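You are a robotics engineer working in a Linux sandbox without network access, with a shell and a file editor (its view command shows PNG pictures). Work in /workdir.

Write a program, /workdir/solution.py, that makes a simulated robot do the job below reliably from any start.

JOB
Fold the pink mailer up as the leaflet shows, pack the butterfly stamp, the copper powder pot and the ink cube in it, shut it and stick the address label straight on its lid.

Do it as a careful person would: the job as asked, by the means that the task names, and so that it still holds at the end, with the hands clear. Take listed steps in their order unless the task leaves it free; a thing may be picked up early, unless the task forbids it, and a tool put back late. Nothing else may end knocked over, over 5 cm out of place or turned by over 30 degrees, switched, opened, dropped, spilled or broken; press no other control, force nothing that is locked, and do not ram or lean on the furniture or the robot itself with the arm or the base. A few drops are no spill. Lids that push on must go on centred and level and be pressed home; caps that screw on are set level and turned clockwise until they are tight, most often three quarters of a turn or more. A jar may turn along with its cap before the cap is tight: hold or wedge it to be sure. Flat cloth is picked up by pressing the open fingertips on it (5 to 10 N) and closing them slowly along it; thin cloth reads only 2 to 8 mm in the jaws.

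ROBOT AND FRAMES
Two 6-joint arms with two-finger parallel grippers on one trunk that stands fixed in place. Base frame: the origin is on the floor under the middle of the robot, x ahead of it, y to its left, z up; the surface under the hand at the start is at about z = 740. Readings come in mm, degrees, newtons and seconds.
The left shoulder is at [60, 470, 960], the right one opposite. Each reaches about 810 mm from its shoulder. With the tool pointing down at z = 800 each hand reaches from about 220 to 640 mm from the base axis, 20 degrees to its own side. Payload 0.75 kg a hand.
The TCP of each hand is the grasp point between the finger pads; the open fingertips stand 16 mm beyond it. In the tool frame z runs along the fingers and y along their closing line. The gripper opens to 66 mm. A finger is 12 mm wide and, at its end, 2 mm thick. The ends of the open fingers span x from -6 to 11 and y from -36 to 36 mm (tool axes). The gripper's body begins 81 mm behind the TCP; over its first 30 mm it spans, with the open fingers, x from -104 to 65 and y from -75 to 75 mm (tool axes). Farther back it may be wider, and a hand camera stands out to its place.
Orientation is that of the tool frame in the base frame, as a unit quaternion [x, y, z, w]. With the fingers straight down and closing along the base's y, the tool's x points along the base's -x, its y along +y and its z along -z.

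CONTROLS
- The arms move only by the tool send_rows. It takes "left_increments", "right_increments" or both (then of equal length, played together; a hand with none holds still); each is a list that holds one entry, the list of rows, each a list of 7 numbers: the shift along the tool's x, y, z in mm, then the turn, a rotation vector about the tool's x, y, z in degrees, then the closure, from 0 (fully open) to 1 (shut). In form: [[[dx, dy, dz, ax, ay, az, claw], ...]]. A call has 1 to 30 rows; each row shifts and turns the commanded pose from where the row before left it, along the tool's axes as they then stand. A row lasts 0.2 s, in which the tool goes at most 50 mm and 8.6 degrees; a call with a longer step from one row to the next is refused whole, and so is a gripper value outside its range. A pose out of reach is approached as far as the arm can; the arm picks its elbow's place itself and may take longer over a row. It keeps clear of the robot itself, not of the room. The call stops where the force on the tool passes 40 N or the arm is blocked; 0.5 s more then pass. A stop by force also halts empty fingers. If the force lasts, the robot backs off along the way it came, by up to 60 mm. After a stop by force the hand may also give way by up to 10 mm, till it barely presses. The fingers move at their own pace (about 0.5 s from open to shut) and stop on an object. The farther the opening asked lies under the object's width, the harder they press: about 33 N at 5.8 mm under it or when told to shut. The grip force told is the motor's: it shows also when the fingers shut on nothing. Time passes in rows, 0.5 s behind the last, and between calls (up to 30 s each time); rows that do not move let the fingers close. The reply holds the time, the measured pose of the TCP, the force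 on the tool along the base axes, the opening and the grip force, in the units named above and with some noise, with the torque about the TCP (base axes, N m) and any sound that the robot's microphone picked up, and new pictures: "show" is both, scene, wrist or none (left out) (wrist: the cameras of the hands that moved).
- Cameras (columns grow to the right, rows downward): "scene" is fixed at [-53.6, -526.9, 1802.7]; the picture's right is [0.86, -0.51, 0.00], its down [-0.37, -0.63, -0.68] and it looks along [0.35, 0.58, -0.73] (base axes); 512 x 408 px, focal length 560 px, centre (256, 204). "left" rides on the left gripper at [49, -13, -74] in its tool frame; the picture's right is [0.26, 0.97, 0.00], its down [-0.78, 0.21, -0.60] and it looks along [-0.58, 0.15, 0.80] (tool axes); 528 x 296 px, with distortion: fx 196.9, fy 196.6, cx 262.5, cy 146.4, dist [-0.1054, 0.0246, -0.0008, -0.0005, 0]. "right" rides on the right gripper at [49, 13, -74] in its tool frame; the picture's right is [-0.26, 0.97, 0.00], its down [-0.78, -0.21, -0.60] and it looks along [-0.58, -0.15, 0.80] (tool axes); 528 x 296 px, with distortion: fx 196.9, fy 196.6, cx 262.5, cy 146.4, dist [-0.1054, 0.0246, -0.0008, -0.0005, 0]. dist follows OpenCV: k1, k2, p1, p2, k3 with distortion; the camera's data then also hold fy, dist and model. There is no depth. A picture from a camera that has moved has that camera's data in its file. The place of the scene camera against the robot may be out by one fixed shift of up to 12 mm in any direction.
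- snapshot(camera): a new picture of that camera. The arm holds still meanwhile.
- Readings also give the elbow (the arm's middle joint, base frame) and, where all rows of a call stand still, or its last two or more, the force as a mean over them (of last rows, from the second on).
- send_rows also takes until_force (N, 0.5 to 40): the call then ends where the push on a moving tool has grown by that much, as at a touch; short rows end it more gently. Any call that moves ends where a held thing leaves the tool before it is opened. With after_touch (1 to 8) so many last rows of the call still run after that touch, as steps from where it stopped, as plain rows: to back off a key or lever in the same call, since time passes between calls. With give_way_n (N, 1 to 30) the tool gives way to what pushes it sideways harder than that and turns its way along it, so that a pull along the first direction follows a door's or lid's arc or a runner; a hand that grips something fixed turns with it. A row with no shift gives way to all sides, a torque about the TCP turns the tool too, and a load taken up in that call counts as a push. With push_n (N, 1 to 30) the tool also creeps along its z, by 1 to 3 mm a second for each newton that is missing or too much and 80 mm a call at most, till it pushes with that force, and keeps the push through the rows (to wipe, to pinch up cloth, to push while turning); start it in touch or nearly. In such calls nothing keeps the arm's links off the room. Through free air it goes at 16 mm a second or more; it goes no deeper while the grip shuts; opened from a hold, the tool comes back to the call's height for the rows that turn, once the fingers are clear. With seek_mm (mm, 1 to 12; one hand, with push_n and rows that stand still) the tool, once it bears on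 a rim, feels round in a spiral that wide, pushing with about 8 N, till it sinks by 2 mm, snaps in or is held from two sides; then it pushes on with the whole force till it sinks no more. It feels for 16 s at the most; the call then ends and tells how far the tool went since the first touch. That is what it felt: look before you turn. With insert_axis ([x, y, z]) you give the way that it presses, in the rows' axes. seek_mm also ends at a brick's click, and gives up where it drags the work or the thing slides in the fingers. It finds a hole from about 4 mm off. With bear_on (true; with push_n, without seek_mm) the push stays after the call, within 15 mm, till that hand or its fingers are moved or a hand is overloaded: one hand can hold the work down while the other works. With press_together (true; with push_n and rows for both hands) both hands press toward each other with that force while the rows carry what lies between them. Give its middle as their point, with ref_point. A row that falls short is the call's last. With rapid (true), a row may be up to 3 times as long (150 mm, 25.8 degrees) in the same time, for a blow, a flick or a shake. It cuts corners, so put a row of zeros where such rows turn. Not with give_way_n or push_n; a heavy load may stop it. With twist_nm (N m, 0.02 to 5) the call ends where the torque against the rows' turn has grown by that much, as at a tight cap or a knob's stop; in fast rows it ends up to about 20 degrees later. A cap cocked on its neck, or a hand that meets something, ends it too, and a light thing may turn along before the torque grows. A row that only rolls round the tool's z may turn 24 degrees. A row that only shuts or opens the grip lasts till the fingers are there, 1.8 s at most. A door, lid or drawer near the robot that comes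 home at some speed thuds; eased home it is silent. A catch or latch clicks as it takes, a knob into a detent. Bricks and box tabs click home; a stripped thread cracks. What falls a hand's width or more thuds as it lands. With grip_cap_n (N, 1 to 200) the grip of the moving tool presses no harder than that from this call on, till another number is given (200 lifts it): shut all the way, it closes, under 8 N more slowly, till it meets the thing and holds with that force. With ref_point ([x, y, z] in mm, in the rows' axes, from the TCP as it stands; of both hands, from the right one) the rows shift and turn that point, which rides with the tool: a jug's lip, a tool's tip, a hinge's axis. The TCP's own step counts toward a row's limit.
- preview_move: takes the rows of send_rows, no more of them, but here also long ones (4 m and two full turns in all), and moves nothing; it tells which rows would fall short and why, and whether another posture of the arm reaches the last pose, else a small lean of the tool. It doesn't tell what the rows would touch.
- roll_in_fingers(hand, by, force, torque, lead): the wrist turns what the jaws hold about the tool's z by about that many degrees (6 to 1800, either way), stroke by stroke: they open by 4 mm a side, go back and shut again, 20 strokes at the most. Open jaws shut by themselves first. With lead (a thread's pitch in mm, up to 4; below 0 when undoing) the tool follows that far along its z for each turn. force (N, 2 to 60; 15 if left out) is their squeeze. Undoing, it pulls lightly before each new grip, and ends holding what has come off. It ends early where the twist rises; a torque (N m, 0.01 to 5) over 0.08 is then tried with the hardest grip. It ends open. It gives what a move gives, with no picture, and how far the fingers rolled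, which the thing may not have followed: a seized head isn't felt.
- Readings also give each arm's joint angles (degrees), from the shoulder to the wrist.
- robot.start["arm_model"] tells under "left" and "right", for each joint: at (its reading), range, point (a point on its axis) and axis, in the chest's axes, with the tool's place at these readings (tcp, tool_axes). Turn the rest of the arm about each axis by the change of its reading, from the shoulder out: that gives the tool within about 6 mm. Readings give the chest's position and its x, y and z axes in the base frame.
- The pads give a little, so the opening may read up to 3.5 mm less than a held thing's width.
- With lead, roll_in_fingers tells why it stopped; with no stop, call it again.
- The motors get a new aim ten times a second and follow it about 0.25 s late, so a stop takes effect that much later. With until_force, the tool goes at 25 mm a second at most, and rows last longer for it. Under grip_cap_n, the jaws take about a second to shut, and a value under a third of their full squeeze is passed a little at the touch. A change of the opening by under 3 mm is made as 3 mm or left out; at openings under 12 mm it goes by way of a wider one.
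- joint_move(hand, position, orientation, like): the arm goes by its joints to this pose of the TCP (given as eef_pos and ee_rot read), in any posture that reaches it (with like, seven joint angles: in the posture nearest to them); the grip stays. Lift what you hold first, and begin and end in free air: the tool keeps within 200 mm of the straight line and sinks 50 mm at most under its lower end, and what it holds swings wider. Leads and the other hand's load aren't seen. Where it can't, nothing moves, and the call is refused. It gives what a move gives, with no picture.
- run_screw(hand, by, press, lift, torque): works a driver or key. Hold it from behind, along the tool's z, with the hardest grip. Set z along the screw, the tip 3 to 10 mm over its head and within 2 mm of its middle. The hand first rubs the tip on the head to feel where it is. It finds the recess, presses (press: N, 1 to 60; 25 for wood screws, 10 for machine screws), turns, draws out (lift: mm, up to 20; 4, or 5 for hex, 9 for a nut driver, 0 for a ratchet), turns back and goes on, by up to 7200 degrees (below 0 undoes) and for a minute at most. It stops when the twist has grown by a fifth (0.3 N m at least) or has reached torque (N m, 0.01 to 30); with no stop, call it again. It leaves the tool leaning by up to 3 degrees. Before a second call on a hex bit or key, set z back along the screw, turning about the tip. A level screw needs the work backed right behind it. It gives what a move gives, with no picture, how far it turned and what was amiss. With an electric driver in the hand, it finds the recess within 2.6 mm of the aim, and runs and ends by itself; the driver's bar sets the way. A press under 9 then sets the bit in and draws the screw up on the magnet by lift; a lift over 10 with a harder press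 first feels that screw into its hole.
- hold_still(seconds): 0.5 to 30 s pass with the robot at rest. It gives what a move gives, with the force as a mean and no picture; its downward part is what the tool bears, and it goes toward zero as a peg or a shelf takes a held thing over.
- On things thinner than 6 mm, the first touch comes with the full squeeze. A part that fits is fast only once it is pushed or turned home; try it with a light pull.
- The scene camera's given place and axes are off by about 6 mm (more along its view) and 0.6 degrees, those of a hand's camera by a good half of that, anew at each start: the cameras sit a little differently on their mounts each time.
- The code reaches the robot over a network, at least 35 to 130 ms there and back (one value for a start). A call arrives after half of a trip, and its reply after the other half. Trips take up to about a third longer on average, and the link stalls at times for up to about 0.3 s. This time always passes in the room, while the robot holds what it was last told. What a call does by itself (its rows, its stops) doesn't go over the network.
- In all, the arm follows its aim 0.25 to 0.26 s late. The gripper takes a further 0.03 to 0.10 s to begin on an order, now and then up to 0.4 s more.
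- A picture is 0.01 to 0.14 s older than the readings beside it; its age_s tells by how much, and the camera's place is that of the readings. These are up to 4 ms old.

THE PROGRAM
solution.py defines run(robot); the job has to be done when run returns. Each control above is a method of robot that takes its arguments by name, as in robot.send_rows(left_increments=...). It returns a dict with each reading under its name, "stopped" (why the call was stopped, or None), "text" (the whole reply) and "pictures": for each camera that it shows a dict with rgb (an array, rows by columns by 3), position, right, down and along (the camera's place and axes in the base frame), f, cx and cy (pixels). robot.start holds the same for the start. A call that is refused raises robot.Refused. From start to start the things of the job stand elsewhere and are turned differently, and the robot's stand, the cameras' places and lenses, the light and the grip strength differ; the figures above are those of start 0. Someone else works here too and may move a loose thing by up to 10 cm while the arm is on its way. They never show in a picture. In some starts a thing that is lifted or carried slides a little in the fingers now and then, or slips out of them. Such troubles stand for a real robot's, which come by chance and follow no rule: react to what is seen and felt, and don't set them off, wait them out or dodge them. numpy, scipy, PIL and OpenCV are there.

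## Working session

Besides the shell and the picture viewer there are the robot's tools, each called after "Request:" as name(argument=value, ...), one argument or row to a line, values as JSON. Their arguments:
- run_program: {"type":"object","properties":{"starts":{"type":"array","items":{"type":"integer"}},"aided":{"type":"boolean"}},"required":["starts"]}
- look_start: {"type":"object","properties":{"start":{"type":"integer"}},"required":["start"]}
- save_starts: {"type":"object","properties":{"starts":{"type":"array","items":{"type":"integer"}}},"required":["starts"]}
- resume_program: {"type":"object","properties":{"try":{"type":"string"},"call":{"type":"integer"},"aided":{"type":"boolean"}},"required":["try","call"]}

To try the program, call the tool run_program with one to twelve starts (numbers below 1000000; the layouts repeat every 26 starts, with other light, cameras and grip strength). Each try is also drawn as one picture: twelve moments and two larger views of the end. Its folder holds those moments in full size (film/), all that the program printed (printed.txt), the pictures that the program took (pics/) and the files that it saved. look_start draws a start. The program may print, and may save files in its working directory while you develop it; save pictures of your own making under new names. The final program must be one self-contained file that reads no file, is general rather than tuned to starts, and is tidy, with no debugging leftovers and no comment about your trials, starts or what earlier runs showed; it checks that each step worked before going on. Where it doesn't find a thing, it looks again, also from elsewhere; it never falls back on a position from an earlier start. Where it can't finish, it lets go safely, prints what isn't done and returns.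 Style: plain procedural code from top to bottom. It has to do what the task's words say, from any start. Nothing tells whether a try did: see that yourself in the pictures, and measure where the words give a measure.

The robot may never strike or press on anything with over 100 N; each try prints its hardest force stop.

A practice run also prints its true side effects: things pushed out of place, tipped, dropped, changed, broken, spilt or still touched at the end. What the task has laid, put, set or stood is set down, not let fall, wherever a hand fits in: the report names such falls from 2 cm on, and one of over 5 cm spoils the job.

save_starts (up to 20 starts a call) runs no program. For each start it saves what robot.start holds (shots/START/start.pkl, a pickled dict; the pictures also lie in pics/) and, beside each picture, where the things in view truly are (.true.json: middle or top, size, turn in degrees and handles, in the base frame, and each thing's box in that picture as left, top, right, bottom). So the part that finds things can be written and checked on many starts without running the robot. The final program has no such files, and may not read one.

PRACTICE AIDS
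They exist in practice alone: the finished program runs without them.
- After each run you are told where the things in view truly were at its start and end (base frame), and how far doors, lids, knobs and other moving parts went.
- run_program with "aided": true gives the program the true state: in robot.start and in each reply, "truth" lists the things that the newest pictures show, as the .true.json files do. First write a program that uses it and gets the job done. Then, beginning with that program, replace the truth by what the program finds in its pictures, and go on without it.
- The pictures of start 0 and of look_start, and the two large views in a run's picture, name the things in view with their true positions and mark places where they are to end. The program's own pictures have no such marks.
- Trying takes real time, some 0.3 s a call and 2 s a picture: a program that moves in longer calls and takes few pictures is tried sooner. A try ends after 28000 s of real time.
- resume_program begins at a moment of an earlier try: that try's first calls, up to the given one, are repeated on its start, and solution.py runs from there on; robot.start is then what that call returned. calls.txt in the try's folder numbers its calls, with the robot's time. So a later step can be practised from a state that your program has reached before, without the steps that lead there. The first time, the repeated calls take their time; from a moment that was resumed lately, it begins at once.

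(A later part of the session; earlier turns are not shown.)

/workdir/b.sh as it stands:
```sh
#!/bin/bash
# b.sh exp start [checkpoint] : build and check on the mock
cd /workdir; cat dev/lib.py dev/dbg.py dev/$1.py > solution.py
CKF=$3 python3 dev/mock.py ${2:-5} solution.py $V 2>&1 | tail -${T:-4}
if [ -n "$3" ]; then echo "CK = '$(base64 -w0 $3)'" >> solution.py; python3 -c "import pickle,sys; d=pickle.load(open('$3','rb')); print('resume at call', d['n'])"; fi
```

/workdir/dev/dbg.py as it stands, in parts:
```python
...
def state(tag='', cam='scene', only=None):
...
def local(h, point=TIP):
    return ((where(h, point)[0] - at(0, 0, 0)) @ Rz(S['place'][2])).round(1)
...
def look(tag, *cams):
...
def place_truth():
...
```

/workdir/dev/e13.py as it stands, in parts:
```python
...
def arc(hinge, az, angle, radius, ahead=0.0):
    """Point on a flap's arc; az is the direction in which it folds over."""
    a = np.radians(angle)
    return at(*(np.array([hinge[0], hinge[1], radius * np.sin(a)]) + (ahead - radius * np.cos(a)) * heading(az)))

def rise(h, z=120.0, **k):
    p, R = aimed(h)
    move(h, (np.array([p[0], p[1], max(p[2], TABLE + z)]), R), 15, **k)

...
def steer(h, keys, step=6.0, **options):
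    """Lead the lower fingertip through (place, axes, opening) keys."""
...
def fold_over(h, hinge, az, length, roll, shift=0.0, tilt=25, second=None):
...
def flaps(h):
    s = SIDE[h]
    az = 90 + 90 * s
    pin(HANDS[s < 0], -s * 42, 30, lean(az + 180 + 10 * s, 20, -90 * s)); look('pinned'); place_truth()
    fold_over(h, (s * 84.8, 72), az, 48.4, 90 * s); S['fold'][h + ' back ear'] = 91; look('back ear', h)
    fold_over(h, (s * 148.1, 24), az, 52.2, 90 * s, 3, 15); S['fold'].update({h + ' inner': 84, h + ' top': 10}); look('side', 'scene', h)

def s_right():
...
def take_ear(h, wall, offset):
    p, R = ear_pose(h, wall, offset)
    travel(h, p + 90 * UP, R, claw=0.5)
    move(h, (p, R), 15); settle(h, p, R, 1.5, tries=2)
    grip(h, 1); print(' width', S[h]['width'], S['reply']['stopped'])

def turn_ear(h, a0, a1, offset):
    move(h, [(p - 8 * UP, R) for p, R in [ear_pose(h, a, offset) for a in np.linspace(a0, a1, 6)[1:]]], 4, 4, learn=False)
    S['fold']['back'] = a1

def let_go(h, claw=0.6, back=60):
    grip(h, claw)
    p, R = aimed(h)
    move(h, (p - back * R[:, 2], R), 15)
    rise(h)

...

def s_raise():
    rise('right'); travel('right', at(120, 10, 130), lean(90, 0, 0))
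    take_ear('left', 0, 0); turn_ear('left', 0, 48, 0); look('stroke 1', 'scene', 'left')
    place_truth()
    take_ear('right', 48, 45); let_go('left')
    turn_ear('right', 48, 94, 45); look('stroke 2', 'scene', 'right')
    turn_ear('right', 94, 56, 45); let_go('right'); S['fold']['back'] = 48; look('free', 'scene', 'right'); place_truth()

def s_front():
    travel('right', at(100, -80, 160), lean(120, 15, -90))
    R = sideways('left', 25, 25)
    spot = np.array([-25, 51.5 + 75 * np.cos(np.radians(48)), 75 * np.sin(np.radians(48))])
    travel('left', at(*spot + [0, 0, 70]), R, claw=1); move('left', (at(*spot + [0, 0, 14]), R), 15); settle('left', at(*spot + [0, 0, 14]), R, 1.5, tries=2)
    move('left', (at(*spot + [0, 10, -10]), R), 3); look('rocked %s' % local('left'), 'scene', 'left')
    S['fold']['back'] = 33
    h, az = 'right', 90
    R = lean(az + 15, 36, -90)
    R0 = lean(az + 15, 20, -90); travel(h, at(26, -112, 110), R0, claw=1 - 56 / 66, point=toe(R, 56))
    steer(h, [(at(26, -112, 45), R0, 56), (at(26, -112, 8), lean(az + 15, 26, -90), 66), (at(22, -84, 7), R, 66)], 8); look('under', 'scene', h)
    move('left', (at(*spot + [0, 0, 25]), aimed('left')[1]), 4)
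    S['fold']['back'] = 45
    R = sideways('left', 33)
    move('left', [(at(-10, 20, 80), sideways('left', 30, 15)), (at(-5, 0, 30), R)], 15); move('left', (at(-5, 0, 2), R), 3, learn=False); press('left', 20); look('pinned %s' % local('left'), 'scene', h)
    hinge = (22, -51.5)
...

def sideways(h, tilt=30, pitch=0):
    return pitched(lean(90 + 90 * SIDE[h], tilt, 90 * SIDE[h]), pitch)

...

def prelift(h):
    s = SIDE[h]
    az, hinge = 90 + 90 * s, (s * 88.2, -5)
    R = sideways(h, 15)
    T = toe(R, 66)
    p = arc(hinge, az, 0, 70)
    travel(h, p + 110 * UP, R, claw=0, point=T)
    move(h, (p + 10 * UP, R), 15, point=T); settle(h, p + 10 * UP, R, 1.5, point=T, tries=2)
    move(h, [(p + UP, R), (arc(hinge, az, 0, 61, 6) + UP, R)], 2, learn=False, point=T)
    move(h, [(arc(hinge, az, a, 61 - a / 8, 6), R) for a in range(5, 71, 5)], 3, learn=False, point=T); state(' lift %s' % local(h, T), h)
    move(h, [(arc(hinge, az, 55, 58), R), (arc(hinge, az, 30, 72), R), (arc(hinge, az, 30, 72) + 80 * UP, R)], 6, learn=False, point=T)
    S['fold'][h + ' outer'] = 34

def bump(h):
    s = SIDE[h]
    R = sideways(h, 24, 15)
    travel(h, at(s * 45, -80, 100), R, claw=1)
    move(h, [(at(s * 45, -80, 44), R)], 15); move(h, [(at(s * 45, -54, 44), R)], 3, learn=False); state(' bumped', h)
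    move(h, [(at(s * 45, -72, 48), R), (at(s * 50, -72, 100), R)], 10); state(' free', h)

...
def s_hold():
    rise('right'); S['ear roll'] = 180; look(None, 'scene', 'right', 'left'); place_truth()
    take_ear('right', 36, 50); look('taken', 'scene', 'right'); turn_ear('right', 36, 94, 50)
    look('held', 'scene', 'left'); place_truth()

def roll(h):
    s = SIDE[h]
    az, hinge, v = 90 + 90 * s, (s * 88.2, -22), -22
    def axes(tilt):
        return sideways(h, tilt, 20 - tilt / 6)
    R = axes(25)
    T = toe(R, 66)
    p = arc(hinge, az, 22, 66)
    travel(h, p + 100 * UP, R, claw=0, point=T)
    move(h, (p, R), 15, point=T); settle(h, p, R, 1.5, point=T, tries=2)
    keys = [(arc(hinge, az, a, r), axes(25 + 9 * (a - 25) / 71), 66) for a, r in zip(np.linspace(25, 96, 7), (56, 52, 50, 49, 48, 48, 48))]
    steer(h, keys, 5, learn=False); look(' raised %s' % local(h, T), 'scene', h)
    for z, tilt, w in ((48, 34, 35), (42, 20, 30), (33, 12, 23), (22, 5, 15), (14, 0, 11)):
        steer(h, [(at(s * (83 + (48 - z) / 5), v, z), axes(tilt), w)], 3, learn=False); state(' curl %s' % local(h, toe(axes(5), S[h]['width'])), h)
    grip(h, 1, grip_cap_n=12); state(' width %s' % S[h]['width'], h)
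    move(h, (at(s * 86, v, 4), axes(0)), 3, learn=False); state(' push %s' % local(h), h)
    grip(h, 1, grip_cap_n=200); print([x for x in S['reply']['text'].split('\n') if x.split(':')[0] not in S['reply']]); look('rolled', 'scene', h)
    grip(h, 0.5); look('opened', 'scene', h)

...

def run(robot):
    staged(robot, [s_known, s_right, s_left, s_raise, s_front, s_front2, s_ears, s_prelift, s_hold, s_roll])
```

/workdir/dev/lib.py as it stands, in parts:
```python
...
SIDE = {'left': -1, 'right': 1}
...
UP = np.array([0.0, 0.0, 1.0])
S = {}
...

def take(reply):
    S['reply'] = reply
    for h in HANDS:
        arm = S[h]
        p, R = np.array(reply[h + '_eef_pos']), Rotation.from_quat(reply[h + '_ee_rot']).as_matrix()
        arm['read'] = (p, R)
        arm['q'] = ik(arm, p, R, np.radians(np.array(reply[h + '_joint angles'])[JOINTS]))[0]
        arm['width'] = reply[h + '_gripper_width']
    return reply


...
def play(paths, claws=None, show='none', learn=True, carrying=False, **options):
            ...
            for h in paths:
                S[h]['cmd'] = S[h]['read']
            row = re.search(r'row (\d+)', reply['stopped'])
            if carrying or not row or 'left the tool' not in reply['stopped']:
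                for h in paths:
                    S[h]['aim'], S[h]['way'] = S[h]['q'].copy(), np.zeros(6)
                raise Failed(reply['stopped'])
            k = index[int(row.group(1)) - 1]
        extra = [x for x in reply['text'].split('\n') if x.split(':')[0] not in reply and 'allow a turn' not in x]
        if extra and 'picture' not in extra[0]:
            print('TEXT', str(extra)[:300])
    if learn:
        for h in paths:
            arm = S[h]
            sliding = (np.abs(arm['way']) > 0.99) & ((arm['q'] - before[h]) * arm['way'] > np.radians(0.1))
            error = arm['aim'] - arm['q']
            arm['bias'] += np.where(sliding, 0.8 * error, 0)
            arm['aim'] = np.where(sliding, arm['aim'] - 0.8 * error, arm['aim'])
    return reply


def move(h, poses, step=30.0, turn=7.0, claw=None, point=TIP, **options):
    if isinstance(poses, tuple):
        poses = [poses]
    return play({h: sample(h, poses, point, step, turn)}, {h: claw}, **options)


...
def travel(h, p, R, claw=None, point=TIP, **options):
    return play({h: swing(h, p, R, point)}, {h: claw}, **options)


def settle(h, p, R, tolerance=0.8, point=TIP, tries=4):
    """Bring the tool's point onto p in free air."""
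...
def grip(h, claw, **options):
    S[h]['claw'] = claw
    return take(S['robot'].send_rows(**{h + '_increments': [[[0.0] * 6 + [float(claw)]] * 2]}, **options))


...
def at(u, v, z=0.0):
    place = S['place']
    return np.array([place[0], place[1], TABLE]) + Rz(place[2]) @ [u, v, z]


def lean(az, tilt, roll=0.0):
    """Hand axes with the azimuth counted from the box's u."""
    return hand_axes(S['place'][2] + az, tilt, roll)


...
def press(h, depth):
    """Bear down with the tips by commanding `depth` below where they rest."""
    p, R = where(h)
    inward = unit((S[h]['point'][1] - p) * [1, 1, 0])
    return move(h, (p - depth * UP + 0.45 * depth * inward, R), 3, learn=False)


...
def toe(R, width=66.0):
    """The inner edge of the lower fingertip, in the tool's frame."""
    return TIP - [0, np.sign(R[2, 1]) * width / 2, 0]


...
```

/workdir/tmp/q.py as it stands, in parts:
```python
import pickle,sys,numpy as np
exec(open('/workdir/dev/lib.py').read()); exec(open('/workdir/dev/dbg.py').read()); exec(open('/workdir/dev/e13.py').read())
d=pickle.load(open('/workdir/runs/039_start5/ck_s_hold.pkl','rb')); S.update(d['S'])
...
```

Request:
resume_program(
  try="039_start5",
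  call=207,
  aided=true,
)

```text
start 5: the program ran to its end; ended at 413 s after 30 calls; force stops 0; side effects: kit box is still touched; kit box right back ear is still touched; kit box left inner is still touched; kit box front is still touched; kit box right front ear is still touched; picture: runs/040_start5/film.png
truly, at the start (base frame, mm): pink mailer middle [389.0, 17.0, 741.0], turned -90.0 degrees; butterfly stamp middle [602.0, 315.0, 752.0], turned -46.0 degrees; pink mailer inside top [393.0, 17.0, 743.0], turned -90.0 degrees; copper powder pot middle [434.0, 269.0, 758.0], turned 44.0 degrees; ink cube middle [339.0, 267.0, 750.0], turned 86.0 degrees; address label middle [443.0, -284.0, 815.0], turned -119.0 degrees; pink mailer left inner wall middle [388.0, 190.0, 741.0], turned to 0.0 degrees (shut 90.0, open 0.0); pink mailer left wall top middle [388.0, 161.0, 741.0], turned to -0.0 degrees (shut 90.0, open 0.0); pink mailer left outer wall middle [388.0, 132.0, 741.0], turned to -0.0 degrees (shut 90.0, open 0.0); pink mailer left back ear middle [465.0, 124.0, 741.0], turned to 0.0 degrees (shut 90.0, open 0.0); pink mailer left front ear middle [312.0, 123.0, 741.0], turned to -0.0 degrees (shut 90.0, open 0.0); pink mailer front wall middle [311.0, 16.0, 741.0], turned to 0.0 degrees (shut 90.0, open 0.0); pink mailer right front ear middle [313.0, -91.0, 741.0], turned to -0.0 degrees (shut 90.0, open 0.0); pink mailer left lid wing middle [543.0, 114.0, 741.0], turned to 0.0 degrees (shut 90.0, open 0.0); pink mailer right outer wall middle [390.0, -98.0, 741.0], turned to -0.0 degrees (shut 90.0, open 0.0); pink mailer right wall top middle [390.0, -128.0, 741.0], turned to -0.0 degrees (shut 90.0, open 0.0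)
truly, at the end (base frame, mm): pink mailer middle [371.0, 1.0, 741.0], turned -81.0 degrees; butterfly stamp middle [602.0, 315.0, 752.0], turned -46.0 degrees; copper powder pot middle [437.0, 276.0, 758.0], turned 45.0 degrees; ink cube middle [339.0, 267.0, 750.0], turned 86.0 degrees; address label middle [443.0, -284.0, 815.0], turned -119.0 degrees; pink mailer right back ear middle [414.0, -75.0, 768.0], turned to 96.6 degrees (shut 90.0, open 0.0); pink mailer left front ear middle [324.0, 80.0, 770.0], turned to 89.5 degrees (shut 90.0, open 0.0); pink mailer left outer wall middle [356.0, 88.0, 768.0], turned to 90.0 degrees (shut 90.0, open 0.0); pink mailer left inner wall middle [358.0, 78.0, 774.0], turned to 120.2 degrees (shut 90.0, open 0.0); pink mailer left wall top middle [357.0, 86.0, 797.0], turned to 45.8 degrees (shut 90.0, open 0.0); pink mailer right outer wall middle [390.0, -112.0, 742.0], turned to 1.0 degrees (shut 90.0, open 0.0); pink mailer left back ear middle [387.0, 90.0, 768.0], turned to 89.5 degrees (shut 90.0, open 0.0); pink mailer right inner wall middle [395.0, -142.0, 769.0], turned to 84.8 degrees (shut 90.0, open 0.0); pink mailer right wall top middle [395.0, -141.0, 743.0], turned to 9.7 degrees (shut 90.0, open 0.0); pink mailer right lid wing middle [443.0, -84.0, 845.0], turned to 0.0 degrees (shut 90.0, open 0.0); pink mailer back wall middle [423.0, 10.0, 768.0], turned to 87.2 degrees (shut 90.0, open 0.0)
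truly, parts that move: pink mailer left inner wall turns from 90 (shut) to 0 (open) degrees: 0 at the start, 0 to 135.7 on the way, 120.2 at the end; pink mailer left wall top turns from 90 (shut) to 0 (open) degrees: -0 at the start, -0 to 60 on the way, 45.8 at the end; pink mailer left outer wall turns from 90 (shut) to 0 (open) degrees: -0 at the start, -0 to 90.6 on the way, 90 at the end; pink mailer left back ear turns from 90 (shut) to 0 (open) degrees: 0 at the start, 0 to 90.7 on the way, 89.5 at the end; pink mailer left front ear turns from 90 (shut) to 0 (open) degrees: -0 at the start, -34.8 to 165.9 on the way, 89.5 at the end; pink mailer front wall turns from 90 (shut) to 0 (open) degrees: 0 at the start, 0 to 92.7 on the way, 89.4 at the end; pink mailer right front ear turns from 90 (shut) to 0 (open) degrees: -0 at the start, -34.8 to 160.7 on the way, 95.6 at the end; pink mailer left lid wing turns from 90 (shut) to 0 (open) degrees: 0 at the start, 0 to 0 on the way, 0 at the end
[386s] pressed [81.6 36.5 26. ] [374.0, 4.0, 742.0] y-84.0 t1 Rbe=93 Rout=1 Rfe=89 Rin=85 Rtop=10 B=86 Lfe=85 F=90 Lin=85
[398s]  raised [-87.6 -23.5  42.6] [373.0, 2.0, 742.0] y-82.0 t0 Rbe=95 Lin=85 Ltop=10 Lfe=90 Rout=1 Rfe=92 Lout=90 Rin=85 Rtop=10 Lbe=91 F=89
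[400s]  curl [-84.2 -20.9  44.6] [376.0, -1.0, 743.0] y-82.0 t1 Rbe=96 Ltop=10 Lin=92 Lfe=90 Lout=90 Rout=1 Rfe=96 Rin=85 Rtop=10 B=87
[402s]  curl [-83.6 -26.8  39.6] [373.0, -2.0, 741.0] y-80.0 t0 Rbe=97 Ltop=12 Lin=110 Lfe=90 Lout=90 Rout=1 Rfe=103 Rin=85 Rtop=10
[404s]  curl [-83.8 -29.1  31.4] [373.0, -2.0, 741.0] y-80.0 t0 Rbe=98 Lfe=90 Ltop=15 Lin=136 Lout=90 Rout=1 Rfe=103 Rin=85 Rtop=10
[406s]  curl [-83.2 -30.   26.1] [373.0, -2.0, 741.0] y-80.0 t0 Rbe=98 Lfe=90 Lin=130 Lout=90 Ltop=35 Rout=1 Rfe=104 Rin=85 Rtop=10
[408s]  curl [-85.9 -30.5  23.2] [372.0, 1.0, 741.0] y-81.0 t0 Rbe=96 Lfe=90 Lin=125 Lout=91 Ltop=51 Rout=1 Rfe=98 Rin=85 Rtop=10 B=87
[409s]  width 10.1 [371.0, 2.0, 741.0] y-81.0 t0 Lfe=90 Rbe=96 Lin=122 Lout=90 Ltop=57 Rout=1 Rfe=96 Rin=85 Rtop=10 B=87
[411s]  push [-82.2 -27.9  12.7] [371.0, 2.0, 741.0] y-81.0 t0 Lfe=90 Rbe=96 Lout=90 Lin=120 Ltop=60 Rout=1 Rfe=97 Rin=85 Rtop=10 B=87
[]
[412s] rolled [371.0, 2.0, 741.0] y-81.0 t0 Lfe=90 Rbe=96 Lout=90 Lin=120 Ltop=60 Rout=1 Rfe=97 Rin=85 Rtop=10 B=87
[413s] opened [371.0, 1.0, 741.0] y-81.0 t0 Rbe=97 Lfe=90 Lout=90 Lin=120 Ltop=46 Rout=1 Rfe=96 Rin=85 Rtop=10
== s_roll done, call 237
```

```bash
cd /workdir
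python3 - <<'E'
s=open('dev/lib.py').read()
s=s.replace("""        extra = [x for x in reply['text'].split('\\n') if x.split(':')[0] not in reply and 'allow a turn' not in x]
        if extra and 'picture' not in extra[0]:
            print('TEXT', str(extra)[:300])
""","")
s=s.replace("""def take(reply):
    S['reply'] = reply
""","""def take(reply):
    S['reply'] = reply
    extra = [x for x in reply.get('text', '').split('\\n') if x.split(':')[0] not in reply and 'allow a turn' not in x and 'picture' not in x]
    if extra:
        print('TEXT', str(extra)[:300])
""")
open('dev/lib.py','w').write(s)
s=open('dev/e13.py').read()
s=s.replace("""    fold_over(h, (s * 148.1, 24), az, 52.2, 90 * s, 3, 15); S['fold'].update({h + ' inner': 84, h + ' top': 10}); look('side', 'scene', h)
""","")
s=s.replace("p - 8 * UP, R) for p, R in [ear_pose","p - down * UP, R) for p, R in [ear_pose").replace("def turn_ear(h, a0, a1, offset):","def turn_ear(h, a0, a1, offset, down=8):")
s=s.replace("turn_ear('right', 36, 94, 50)","turn_ear('right', 36, 98, 50, 17)")
a=s.index("def prelift(h):"); b=s.index("def bump(h):")
s=s[:a]+'''def prelift(h):
    s = SIDE[h]
    az, crease, hinge = 90 + 90 * s, (s * 148.1, -20), (s * 88.2, -20)
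    R = sideways(h, 8)
    T = toe(R, 66)
    p = arc(crease, az, 0, 61)
    travel(h, p + 110 * UP, R, claw=0, point=T)
    move(h, (p + 8 * UP, R), 15, point=T); settle(h, p + 8 * UP, R, 1.5, point=T, tries=2)
    move(h, [(p - 3 * UP, R), (arc(crease, az, 0, 52.2, 12) - 2 * UP, R)], 2, learn=False, point=T)
    move(h, [(arc(crease, az, a, 52.2, np.interp(a, (30, 65), (12, 3))), R) for a in range(5, 66, 5)], 3, learn=False, point=T); state(' inner %s' % local(h, T), h)
    R = sideways(h, 15)
    move(h, [(arc(crease, az, 62, 25), R), (arc(hinge, az, 0, 66) + UP, R)], 5, learn=False, point=T); state(' down %s' % local(h, T), h)
    move(h, [(arc(hinge, az, 0, 61, 6) + UP, R)], 2, learn=False, point=T)
    move(h, [(arc(hinge, az, a, 61 - a / 8, 6), R) for a in range(5, 71, 5)], 3, learn=False, point=T); state(' lift %s' % local(h, T), h)
    move(h, [(arc(hinge, az, 55, 60), R), (arc(hinge, az, 30, 84), R), (arc(hinge, az, 30, 92) + 80 * UP, R)], 6, learn=False, point=T)
    S['fold'].update({h + ' outer': 34, h + ' inner': 38})

'''+s[b:]
a=s.index("def roll(h):"); b=s.index("def run(robot):")
s=s[:a]+'''def roll(h, v=-22):
    s = SIDE[h]
    def key(x, z, tilt, w):
        R = sideways(h, tilt, 20 - tilt / 6)
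        return at(s * x, v, z) - R @ (toe(R, -w) - toe(R, w)), R, w
    p, R, w = key(166, 56, 33, 14)
    travel(h, p + 80 * UP, R, claw=1 - w / 66, point=toe(R, w))
    move(h, (p, R), 15, point=toe(R, w)); settle(h, p, R, 1.5, point=toe(R, w), tries=2)
    steer(h, [key(88.2 + 76 * np.cos(np.radians(a)), 1.4 + 76 * np.sin(np.radians(a)), 33 - (a - 45) / 8, 14 + (a - 45) / 4) for a in np.linspace(45, 108, 6)], 5, learn=False)
    state(' raised %s' % local(h, toe(R, -S[h]['width'])), h)
    for k in ((57, 60, 25, 36), (51, 45, 25, 42), (54, 28, 18, 37), (64, 16, 10, 25), (76, 11, 2, 12)):
        steer(h, [key(*k)], 3, learn=False); state(' curl %s' % local(h, toe(R, -S[h]['width'])), h)
    grip(h, 1); look('rolled', 'scene', h)
    grip(h, 0.5); look('opened', 'scene', h)

def s_roll():
    roll('left')

'''+s[b:]
open('dev/e14.py','w').write(s)
E
T=60 ./b.sh e14 5 | grep -v "left inner\|right inner" | cut -c1-170
```

```text
CLOSE 33 left {'left back ear': -4} ['grip', 'take_ear', 's_raise']
CLOSE 37 right {'right back ear': 2} ['grip', 'take_ear', 's_raise']
CLOSE 42 right {'back': 1, 'lid': -16, 'tuck': -20, 'right wing': -17} ['move', 'turn_ear', 's_raise']
CLOSE 51 right {'platform': 3} ['steer', 's_front']
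CLOSE 66 right {'other': 6} ['move', 's_front2']
CLOSE 67 right {'other': 10} ['move', 's_front2']
CLOSE 68 right {'other': 9} ['move', 's_front2']
CLOSE 73 left {'front': 2} ['move', 'pin', 'front_ear', 's_ears']
CLOSE 75 left {'front': -1} ['move', 'press', 'pin', 'front_ear', 's_ears']
CLOSE 76 left {'front': -6} ['move', 'shift', 'front_ear', 's_ears']
CLOSE 77 left {'front': -6} ['move', 'front_ear', 's_ears']
CLOSE 79 right {'right front ear': -3} ['move', 'front_ear', 's_ears']
CLOSE 80 right {'right front ear': 0} ['move', 'front_ear', 's_ears']
CLOSE 81 right {'right front ear': -4} ['move', 'front_ear', 's_ears']
CLOSE 82 left {'front': -6} ['move', 'rise', 's_ears']
CLOSE 89 right {'front': -2} ['move', 'front_ear', 's_ears']
CLOSE 90 left {'platform': 10} ['move', 'front_ear', 's_ears']
CLOSE 91 left {'left front ear': -5} ['move', 'front_ear', 's_ears']
CLOSE 92 left {'front': -1, 'left front ear': -3} ['move', 'front_ear', 's_ears']
CLOSE 93 left {'left front ear': -9} ['move', 'front_ear', 's_ears']
CLOSE 94 right {'front': -3} ['move', 'rise', 's_prelift']
CLOSE 95 right {'front': 2} ['move', 's_prelift']
CLOSE 102 left {'left front ear': -1} ['move', 'prelift', 's_prelift']
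CLOSE 103 left {'left front ear': -2} ['move', 'prelift', 's_prelift']
CLOSE 113 right {'right wing': 1} ['move', 'take_ear', 's_hold']
CLOSE 114 right {'right back ear': 2, 'right wing': 1} ['grip', 'take_ear', 's_hold']
CLOSE 115 right {'table': -7, 'front': -5, 'right front ear': -11, 'right back ear': 3} ['move', 'turn_ear', 's_hold']
CLOSE 120 left {'left wing': -1} ['steer', 'roll', 's_roll']
CLOSE 123 left {'front': -3, 'lid': -8, 'tuck': -7, 'left front ear': -4, 'left wing': -9} ['steer', 'roll', 's_roll']
CLOSE 124 left {'front': -3, 'lid': -7, 'tuck': -7, 'left front ear': -9, 'left wing': -6} ['grip', 'roll', 's_roll']
CLOSE 125 left {'front': -4, 'lid': -7, 'tuck': -7, 'left wing': -6} ['grip', 'roll', 's_roll']
calls 125 pics 71 t 327
```

Request:
run_program(
  starts=[5],
  aided=true,
)

```text
start 5: the program crashed; ended at 354 s after 197 calls; force stops 1, the hardest at 40 N; side effects: kit box right back ear is still touched; kit box left inner is still touched; picture: runs/041_start5/film.png
truly, at the start (base frame, mm): pink mailer middle [389.0, 17.0, 741.0], turned -90.0 degrees; butterfly stamp middle [602.0, 315.0, 752.0], turned -46.0 degrees; pink mailer inside top [393.0, 17.0, 743.0], turned -90.0 degrees; copper powder pot middle [434.0, 269.0, 758.0], turned 44.0 degrees; ink cube middle [339.0, 267.0, 750.0], turned 86.0 degrees; address label middle [443.0, -284.0, 815.0], turned -119.0 degrees; pink mailer left inner wall middle [388.0, 190.0, 741.0], turned to 0.0 degrees (shut 90.0, open 0.0); pink mailer left wall top middle [388.0, 161.0, 741.0], turned to -0.0 degrees (shut 90.0, open 0.0); pink mailer left outer wall middle [388.0, 132.0, 741.0], turned to -0.0 degrees (shut 90.0, open 0.0); pink mailer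 left back ear middle [465.0, 124.0, 741.0], turned to 0.0 degrees (shut 90.0, open 0.0); pink mailer left front ear middle [312.0, 123.0, 741.0], turned to -0.0 degrees (shut 90.0, open 0.0); pink mailer front wall middle [311.0, 16.0, 741.0], turned to 0.0 degrees (shut 90.0, open 0.0); pink mailer right front ear middle [313.0, -91.0, 741.0], turned to -0.0 degrees (shut 90.0, open 0.0); pink mailer left lid wing middle [543.0, 114.0, 741.0], turned to 0.0 degrees (shut 90.0, open 0.0); pink mailer right outer wall middle [390.0, -98.0, 741.0], turned to -0.0 degrees (shut 90.0, open 0.0); pink mailer right wall top middle [390.0, -128.0, 741.0], turned to -0.0 degrees (shut 90.0, open 0.0)
truly, at the end (base frame, mm): pink mailer middle [392.0, -25.0, 743.0], turned -81.0 degrees; butterfly stamp middle [602.0, 315.0, 752.0], turned -46.0 degrees; pink mailer inside top [396.0, -25.0, 745.0], turned -81.0 degrees; copper powder pot middle [434.0, 269.0, 758.0], turned 44.0 degrees; ink cube middle [339.0, 267.0, 750.0], turned 86.0 degrees; address label middle [443.0, -284.0, 815.0], turned -119.0 degrees; pink mailer right back ear middle [433.0, -103.0, 766.0], turned to 95.5 degrees (shut 90.0, open 0.0); pink mailer left inner wall middle [373.0, 93.0, 823.0], turned to 27.1 degrees (shut 90.0, open 0.0); pink mailer left wall top middle [374.0, 90.0, 794.0], turned to 1.5 degrees (shut 90.0, open 0.0); pink mailer right outer wall middle [410.0, -139.0, 742.0], turned to 1.3 degrees (shut 90.0, open 0.0); pink mailer left outer wall middle [376.0, 75.0, 768.0], turned to 58.2 degrees (shut 90.0, open 0.0); pink mailer right wall top middle [415.0, -168.0, 742.0], turned to -0.0 degrees (shut 90.0, open 0.0); pink mailer right lid wing middle [454.0, -115.0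, 845.0], turned to 0.0 degrees (shut 90.0, open 0.0); pink mailer left back ear middle [406.0, 63.0, 769.0], turned to 89.1 degrees (shut 90.0, open 0.0); pink mailer back wall middle [442.0, -18.0, 770.0], turned to 92.7 degrees (shut 90.0, open 0.0); pink mailer left lid wing middle [423.0, 75.0, 849.0], turned to 0.4 degrees (shut 90.0, open 0.0)
truly, parts that move: pink mailer left inner wall turns from 90 (shut) to 0 (open) degrees: 0 at the start, 0 to 52.6 on the way, 27.1 at the end; pink mailer left wall top turns from 90 (shut) to 0 (open) degrees: -0 at the start, -0 to 8.5 on the way, 1.5 at the end; pink mailer left outer wall turns from 90 (shut) to 0 (open) degrees: -0 at the start, -0.1 to 71.6 on the way, 58.2 at the end; pink mailer left back ear turns from 90 (shut) to 0 (open) degrees: 0 at the start, 0 to 172 on the way, 89.1 at the end; pink mailer left front ear turns from 90 (shut) to 0 (open) degrees: -0 at the start, -1.4 to -0 on the way, -1.3 at the end; pink mailer front wall turns from 90 (shut) to 0 (open) degrees: 0 at the start, 0 to 45.2 on the way, 15.9 at the end; pink mailer right front ear turns from 90 (shut) to 0 (open) degrees: -0 at the start, -0.7 to 0.1 on the way, -0.4 at the end; pink mailer left lid wing turns from 90 (shut) to 0 (open) degrees: 0 at the start, 0 to 0.4 on the way, 0.4 at the end
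] y-85.0 t0 F=16 Lbe=89 B=37 Lfe=-1 Rfe=-1 Rbe=89
== s_ears done, call 152
[294s]  inner [-172.   -20.5   45.9] [382.0, -4.0, 741.0] y-83.0 t0 Lin=53 B=36 Ltop=6 Rbe=89 Lfe=-1 F=16 Lbe=89
[297s]  down [-155.4  -21.6    2.2] [382.0, -4.0, 741.0] y-83.0 t0 Ltop=7 Lout=5 Lin=45 B=36 Lfe=-1 Lbe=89 Rbe=89 F=16
[304s]  lift [-101.3  -21.    45.8] [382.0, -4.0, 741.0] y-83.0 t0 Lin=27 Ltop=2 Lout=72 B=36 Lbe=89 Rbe=89 Lfe=-1 F=16
[318s]  bumped [382.0, -4.0, 741.0] y-83.0 t0 B=36 Lfe=-1 F=16 Rbe=89 Lout=33 Ltop=1 Lbe=89 Lin=27
[321s]  free [382.0, -4.0, 741.0] y-83.0 t0 B=36 Rbe=89 F=16 Lbe=89 Lfe=-1 Lout=33 Lin=27 Ltop=1
[321s] ready [382.0, -4.0, 741.0] y-83.0 t0 B=36 Rbe=89 F=16 Lbe=89 Lfe=-1 Lout=33 Lin=27 Ltop=1
== s_prelift done, call 178
 width 2.0 None
[336s] taken [380.0, -7.0, 742.0] y-83.0 t0 Rbe=89 B=36 Lfe=-1 F=16 Lin=27
[341s] held [381.0, -3.0, 742.0] y-83.0 t1 Rbe=90 Rout=2 B=93 Lfe=-1 F=16
== s_hold done, call 192
STOP stopped in row 24 (left hand): the force on the tool passed its limit at 40 N (the readings are from after the stop); the commanded pose is now the measured one
Traceback (most recent call last):
  File "solution.py", line 877, in run
    staged(robot, [s_known, s_right, s_left, s_raise, s_front, s_front2, s_ears, s_prelift, s_hold, s_roll])
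    ~~~~~~^^^^^^^^^^^^^^^^^^^^^^^^^^^^^^^^^^^^^^^^^^^^^^^^^^^^^^^^^^^^^^^^^^^^^^^^^^^^^^^^^^^^^^^^^^^^^^^^^^
  File "solution.py", line 612, in staged
    f()
    ~^^
  File "solution.py", line 874, in s_roll
    roll('left')
    ~~~~^^^^^^^^
  File "solution.py", line 866, in roll
    steer(h, [key(88.2 + 76 * np.cos(np.radians(a)), 1.4 + 76 * np.sin(np.radians(a)), 33 - (a - 45) / 8, 14 + (a - 45) / 4) for a in np.linspace(45, 108, 6)], 5, learn=False)
    ~~~~~^^^^^^^^^^^^^^^^^^^^^^^^^^^^^^^^^^^^^^^^^^^^^^^^^^^^^^^^^^^^^^^^^^^^^^^^^^^^^^^^^^^^^^^^^^^^^^^^^^^^^^^^^^^^^^^^^^^^^^^^^^^^^^^^^^^^^^^^^^^^^^^^^^^^^^^^^^^^^^^^^^^^^^
  File "solution.py", line 668, in steer
    return play({h: path}, {h: np.clip(claws, 0, 1)}, **options)
  File "solution.py", line 220, in play
    raise Failed(reply['stopped'])
<run_path>.Failed: stopped in row 24 (left hand): the force on the tool passed its limit at 40 N (the readings are from after the stop); the commanded pose is now the measured one
```

```bash
cd /workdir && head -40 runs/041_start5/printed.txt | cut -c1-200; ls runs/041_start5/pics | tr '\n' ' '
```

```text
== s_known done, call 2
[17s] pinned [389.0, 16.0, 741.0] y-90.0 t0
 touch [130.7  76.7   1.5]
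 over [51.6 73.4  8.6]
[48s] back ear [391.0, 18.0, 741.0] y-88.0 t0 Rbe=92
== s_right done, call 19
[64s] pinned [390.0, 22.0, 741.0] y-88.0 t0 Rbe=92
 touch [-132.1   77.8    2.7]
 over [-51.5  75.2  10. ]
[92s] back ear [393.0, 21.0, 741.0] y-90.0 t0 Rbe=92 Lbe=93
== s_left done, call 37
 width 2.0 None
[109s] stroke 1 [393.0, 21.0, 742.0] y-88.0 t0 Lbe=89 B=46 Rbe=92
 width 2.0 None
[126s] stroke 2 [392.0, 23.0, 741.0] y-86.0 t0 Rbe=92 B=90 Lbe=89
[136s] free [395.0, 25.0, 741.0] y-88.0 t0 Rbe=89 Lbe=89 B=40
== s_raise done, call 64
[150s] rocked [-26.1 111.6  45.2] [396.0, 25.0, 747.0] y-88.0 t6 B=38 Lbe=89 Rbe=89
[157s] under [404.0, 27.0, 748.0] y-87.0 t7 B=38 Lbe=89 Rbe=89
[168s] pinned [-3.2  4.1  5. ] [406.0, 25.0, 741.0] y-86.0 t0 F=12 B=38 Lbe=89 Rbe=89
[171s] fold [ 22.1 -70.1  32.4] [413.0, 27.0, 741.0] y-85.0 t0 F=45 B=38 Lbe=89 Rbe=89
[175s] front [413.0, 27.0, 741.0] y-85.0 t0 F=19 B=38 Lbe=89 Rbe=89
== s_front done, call 87
[189s] pinned [410.0, 29.0, 741.0] y-85.0 t0 B=38 Lbe=89 Rbe=89 F=19
[197s] fold [ 16.  -23.1  27.6] [410.0, 29.0, 741.0] y-85.0 t0 B=38 F=19 Lbe=89 Rbe=89
[199s] fold [  9.8 -14.3   8.4] [-5.6 40.3  6.1] [411.0, 29.0, 741.0] y-85.0 t0 B=38 F=19 Lbe=89 Rbe=89
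[201s] fold [  9.6 -14.1   4.1] [0.9, 1.7, 18.1] [411.0, 30.0, 741.0] y-85.0 t0 B=38 F=19 Lbe=89 Rbe=89
[206s] front [412.0, 30.0, 741.0] y-85.0 t0 B=38 Lbe=89 F=19 Rbe=89
== s_front2 done, call 105
[226s]  propped [  1.8 -16.4   5. ] [393.0, 7.0, 741.0] y-84.0 t0 F=19 B=37 Lbe=89 Rbe=89
[233s]  sweep [391.0, 7.0, 741.0] y-84.0 t0 Rfe=-1 F=18 Rbe=89 B=37 Lbe=89
[237s]  sweep [ 57.1 -41.6  14.8] [391.0, 7.0, 741.0] y-84.0 t0 F=18 Rfe=-1 Rbe=89 B=37 Lbe=89
[240s] ear [390.0, 7.0, 741.0] y-84.0 t0 F=18 Rbe=89 B=37 Rfe=-1 Lbe=89
[259s]  propped [  1.1 -31.3   4.7] [384.0, 4.0, 741.0] y-85.0 t0 F=18 B=37 Rfe=-1 Rbe=89 Lbe=89
[266s]  sweep [383.0, 3.0, 741.0] y-85.0 t0 F=16 Lfe=-1 Lbe=89 B=37 Rfe=-1 Rbe=89
[270s]  sweep [-55.7 -40.   12.3] [383.0, 3.0, 741.0] y-85.0 t0 F=16 Lfe=-1 Lbe=89 B=37 Rfe=-1 Rbe=89
[272s] ear [383.0, 3.0, 741.0] y-85.0 t0 F=16 Lbe=89 B=37 Lfe=-1 Rfe=-1 Rbe=89
== s_ears done, call 152
[294s]  inner [-172.   -20.5   45.9] [382.0, -4.0, 741.0] y-83.0 t0 Lin=53 B=36 Ltop=6 Rbe=89 Lfe=-1 F=16 Lbe=89
[297s]  down [-155.4  -21.6    2.2] [382.0, -4.0, 741.0] y-83.0 t0 Ltop=7 Lout=5 Lin=45 B=36 Lfe=-1 Lbe=89 Rbe=89 F=16
000_left.json 000_left.png 000_right.json 000_right.png 000_scene.json 000_scene.png 010_scene.json 010_scene.png 026_right.json 026_right.png 038_scene.json 038_scene.png 051_left.json 051_left.png 063_scene.json 063_scene.png 064_left.json 064_left.png 076_scene.json 076_scene.png 077_right.json 077_right.png 083_scene.json 083_scene.png 084_right.json 084_right.png 091_scene.json 091_scene.png 092_left.json 092_left.png 095_scene.json 095_scene.png 096_right.json 096_right.png 102_scene.json 102_scene.png 103_right.json 103_right.png 105_right.json 105_right.png 108_scene.json 108_scene.png 109_right.json 109_right.png 116_scene.json 116_scene.png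 117_right.json 117_right.png 120_right.json 120_right.png 122_right.json 122_right.png 125_right.json 125_right.png 128_scene.json 128_scene.png 129_right.json 129_right.png 139_scene.json 139_scene.png 140_right.json 140_right.png 143_scene.json 143_scene.png 144_right.json 144_right.png 147_right.json 147_right.png 149_right.json 149_right.png 152_scene.json 152_scene.png 153_right.json 153_right.png 155_scene.json 155_scene.png 156_right.json 156_right.png 157_left.json 157_left.png 166_scene.json 166_scene.png 167_left.json 167_left.png 170_scene.json 170_scene.png 171_left.json 171_left.png 174_left.json 174_left.png 176_left.json 176_left.png 178_scene.json 178_scene.png 179_left.json 179_left.png 184_scene.json 184_scene.png 185_left.json 185_left.png 191_left.json 191_left.png 194_left.json 194_left.png 197_left.json 197_left.png 203_left.json 203_left.png 205_left.json 205_left.png 206_scene.json 206_scene.png 207_left.json 207_left.png 209_scene.json 209_scene.png 210_right.json 210_right.png 211_left.json 211_left.png 217_scene.json 217_scene.png 218_right.json 218_right.png 220_scene.json 220_scene.png 221_left.json 221_left.png 
```

View /workdir/runs/041_start5/film.png

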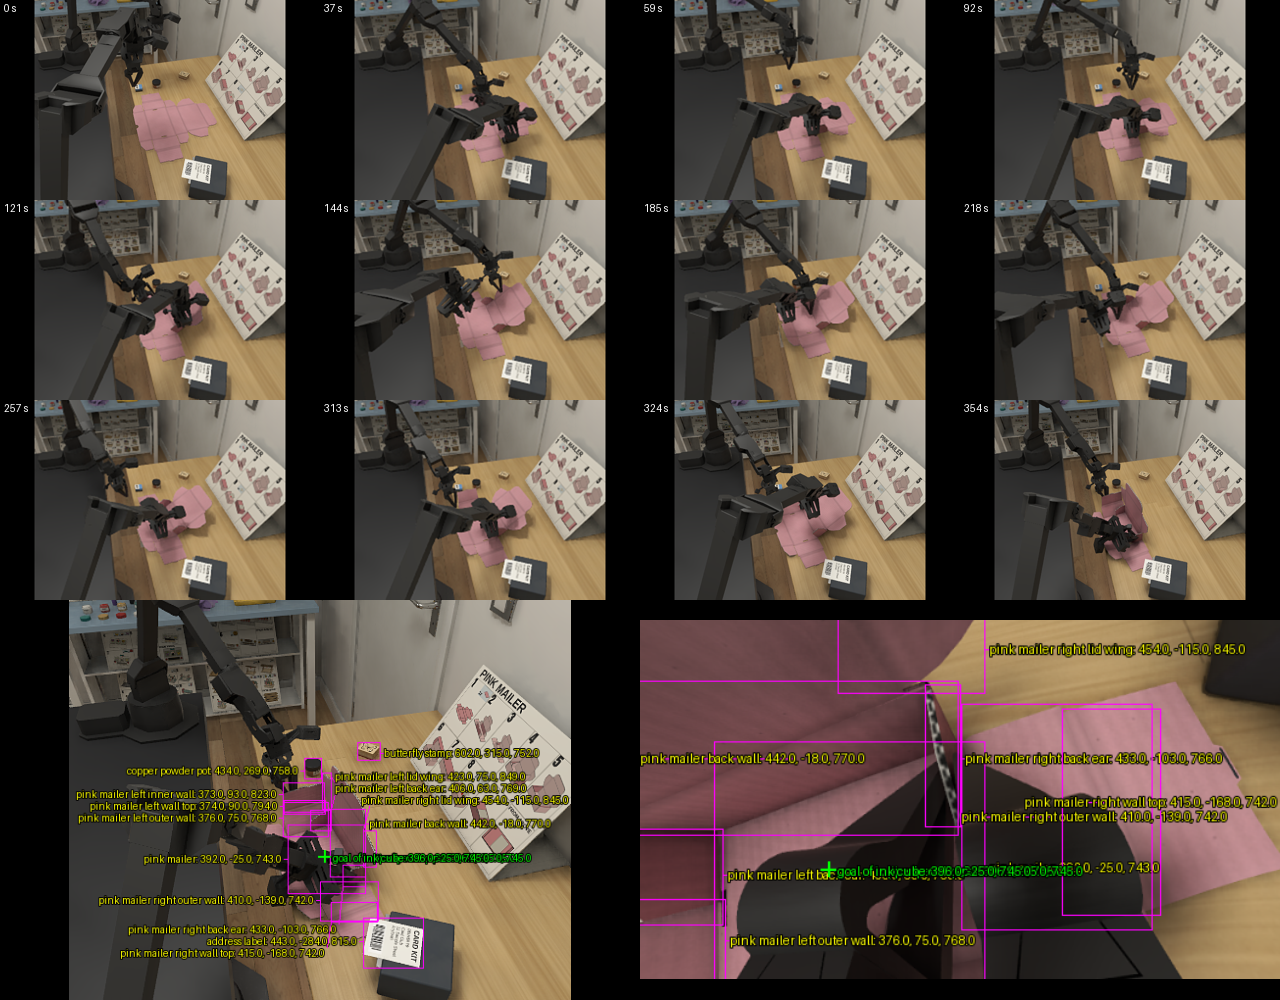

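```bash
cd /workdir
python3 - <<'E'
s=open('dev/e14.py').read()
a=s.index("def s_raise():"); b=s.index("def sideways(")
s=s[:a]+'''def s_raise():
    rise('right'); travel('right', at(150, -90, 160), lean(120, 15, -90))
    take_ear('left', 0, 8); turn_ear('left', 0, 70, 8, 10); look('stroke 1', 'scene', 'left')
    turn_ear('left', 70, 12, 8, 6); look('rocked', 'scene', 'left', 'right'); place_truth()

def s_front():
    h, az = 'right', 90
    R = lean(az + 15, 34, -90)
    R0 = lean(az + 15, 20, -90); travel(h, at(26, -112, 110), R0, claw=1 - 56 / 66, point=toe(R, 56))
    steer(h, [(at(26, -112, 45), R0, 56), (at(26, -106, 10), lean(az + 15, 26, -90), 66), (at(22, -78, 8), R, 66)], 8); look('under', 'scene', h)
    turn_ear('left', 12, 22, 8, 4); let_go('left'); look('free', 'scene', h)
    S['fold']['back'] = 35
    R = sideways('left', 33)
    travel('left', at(-5, 0, 100), R, claw=1)
    move('left', (at(-5, 0, 30), R), 15); move('left', (at(-5, 0, 2), R), 3, learn=False); press('left', 20); look('pinned %s' % local('left'), 'scene', h); place_truth()
    hinge = (22, -51.5)
    keys = [(arc(hinge, az, a, min(42, 28 + a / 5), 0) + 2 * UP, lean(az + 15 + a / 4, 38 - a / 8, -90), 66 - a / 3) for a in np.linspace(30, 102, 6)]
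    steer(h, keys, learn=False); state('fold %s %s' % (local(h, toe(R, S[h]['width'])), local('left')), h)
    steer(h, [(arc(hinge, az, a, r), keys[-1][1], 40) for a, r in ((60, 46), (42, 56), (42, 70))], 8, learn=False)
    S['fold']['front'] = 42
    rise(h, 110); look('front', 'scene', 'right'); place_truth()

'''+s[b:]
s=s.replace("take_ear('right', 36, 50); look('taken', 'scene', 'right'); turn_ear('right', 36, 98, 50, 17)","take_ear('right', 35, 48); look('taken', 'scene', 'right'); turn_ear('right', 35, 82, 48, 15)")
s=s.replace("""        steer(h, [key(*k)], 3, learn=False); state(' curl""","""        if k[0] == 51:
            turn_ear('right', 82, 95, 48, 15); look(' upright', 'scene', h)
        steer(h, [key(*k)], 3, learn=False); state(' curl""")
s=s.replace("h + ' inner': 38}","h + ' inner': 27}")
s=s.replace("p, R, w = key(166, 56, 33, 14)","p, R, w = key(172, 52, 36, 14)")
open('dev/e15.py','w').write(s)
E
T=70 ./b.sh e15 5 | grep -v "left inner\|right inner\|s_ears" | cut -c1-170
```

```text
CLOSE 33 left {'left back ear': -5} ['grip', 'take_ear', 's_raise']
CLOSE 34 left {'table': 2, 'front': 1} ['move', 'turn_ear', 's_raise']
CLOSE 35 left {'back': -5, 'lid': -13, 'tuck': -22, 'left back ear': 0, 'left wing': -13} ['move', 'turn_ear', 's_raise']
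CLOSE 37 right {'platform': 9} ['steer', 's_front']
CLOSE 57 right {'other': 6} ['move', 's_front2']
CLOSE 58 right {'other': 10} ['move', 's_front2']
CLOSE 59 right {'other': 9} ['move', 's_front2']
CLOSE 85 right {'front': -3} ['move', 'rise', 's_prelift']
CLOSE 86 right {'front': 2} ['move', 's_prelift']
CLOSE 93 left {'left front ear': -1} ['move', 'prelift', 's_prelift']
CLOSE 94 left {'left front ear': -2} ['move', 'prelift', 's_prelift']
CLOSE 105 right {'right back ear': 1} ['grip', 'take_ear', 's_hold']
CLOSE 106 right {'right front ear': -2} ['move', 'turn_ear', 's_hold']
CLOSE 112 right {'table': -1, 'front': -3, 'right front ear': -11, 'right back ear': -3} ['move', 'turn_ear', 'roll', 's_roll']
CLOSE 113 left {'left wing': 1} ['steer', 'roll', 's_roll']
CLOSE 114 left {'left wing': -4} ['steer', 'roll', 's_roll']
CLOSE 115 left {'front': -2, 'lid': -1, 'tuck': 2, 'left wing': -4} ['steer', 'roll', 's_roll']
CLOSE 116 left {'front': -3, 'lid': -1, 'tuck': 1, 'left front ear': -4, 'left wing': -2} ['steer', 'roll', 's_roll']
CLOSE 117 left {'front': -3, 'lid': 0, 'tuck': 1, 'left front ear': -9, 'left wing': 1} ['grip', 'roll', 's_roll']
CLOSE 118 left {'front': -4, 'lid': 0, 'tuck': 1, 'left wing': 1} ['grip', 'roll', 's_roll']
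calls 118 pics 72 t 311
```

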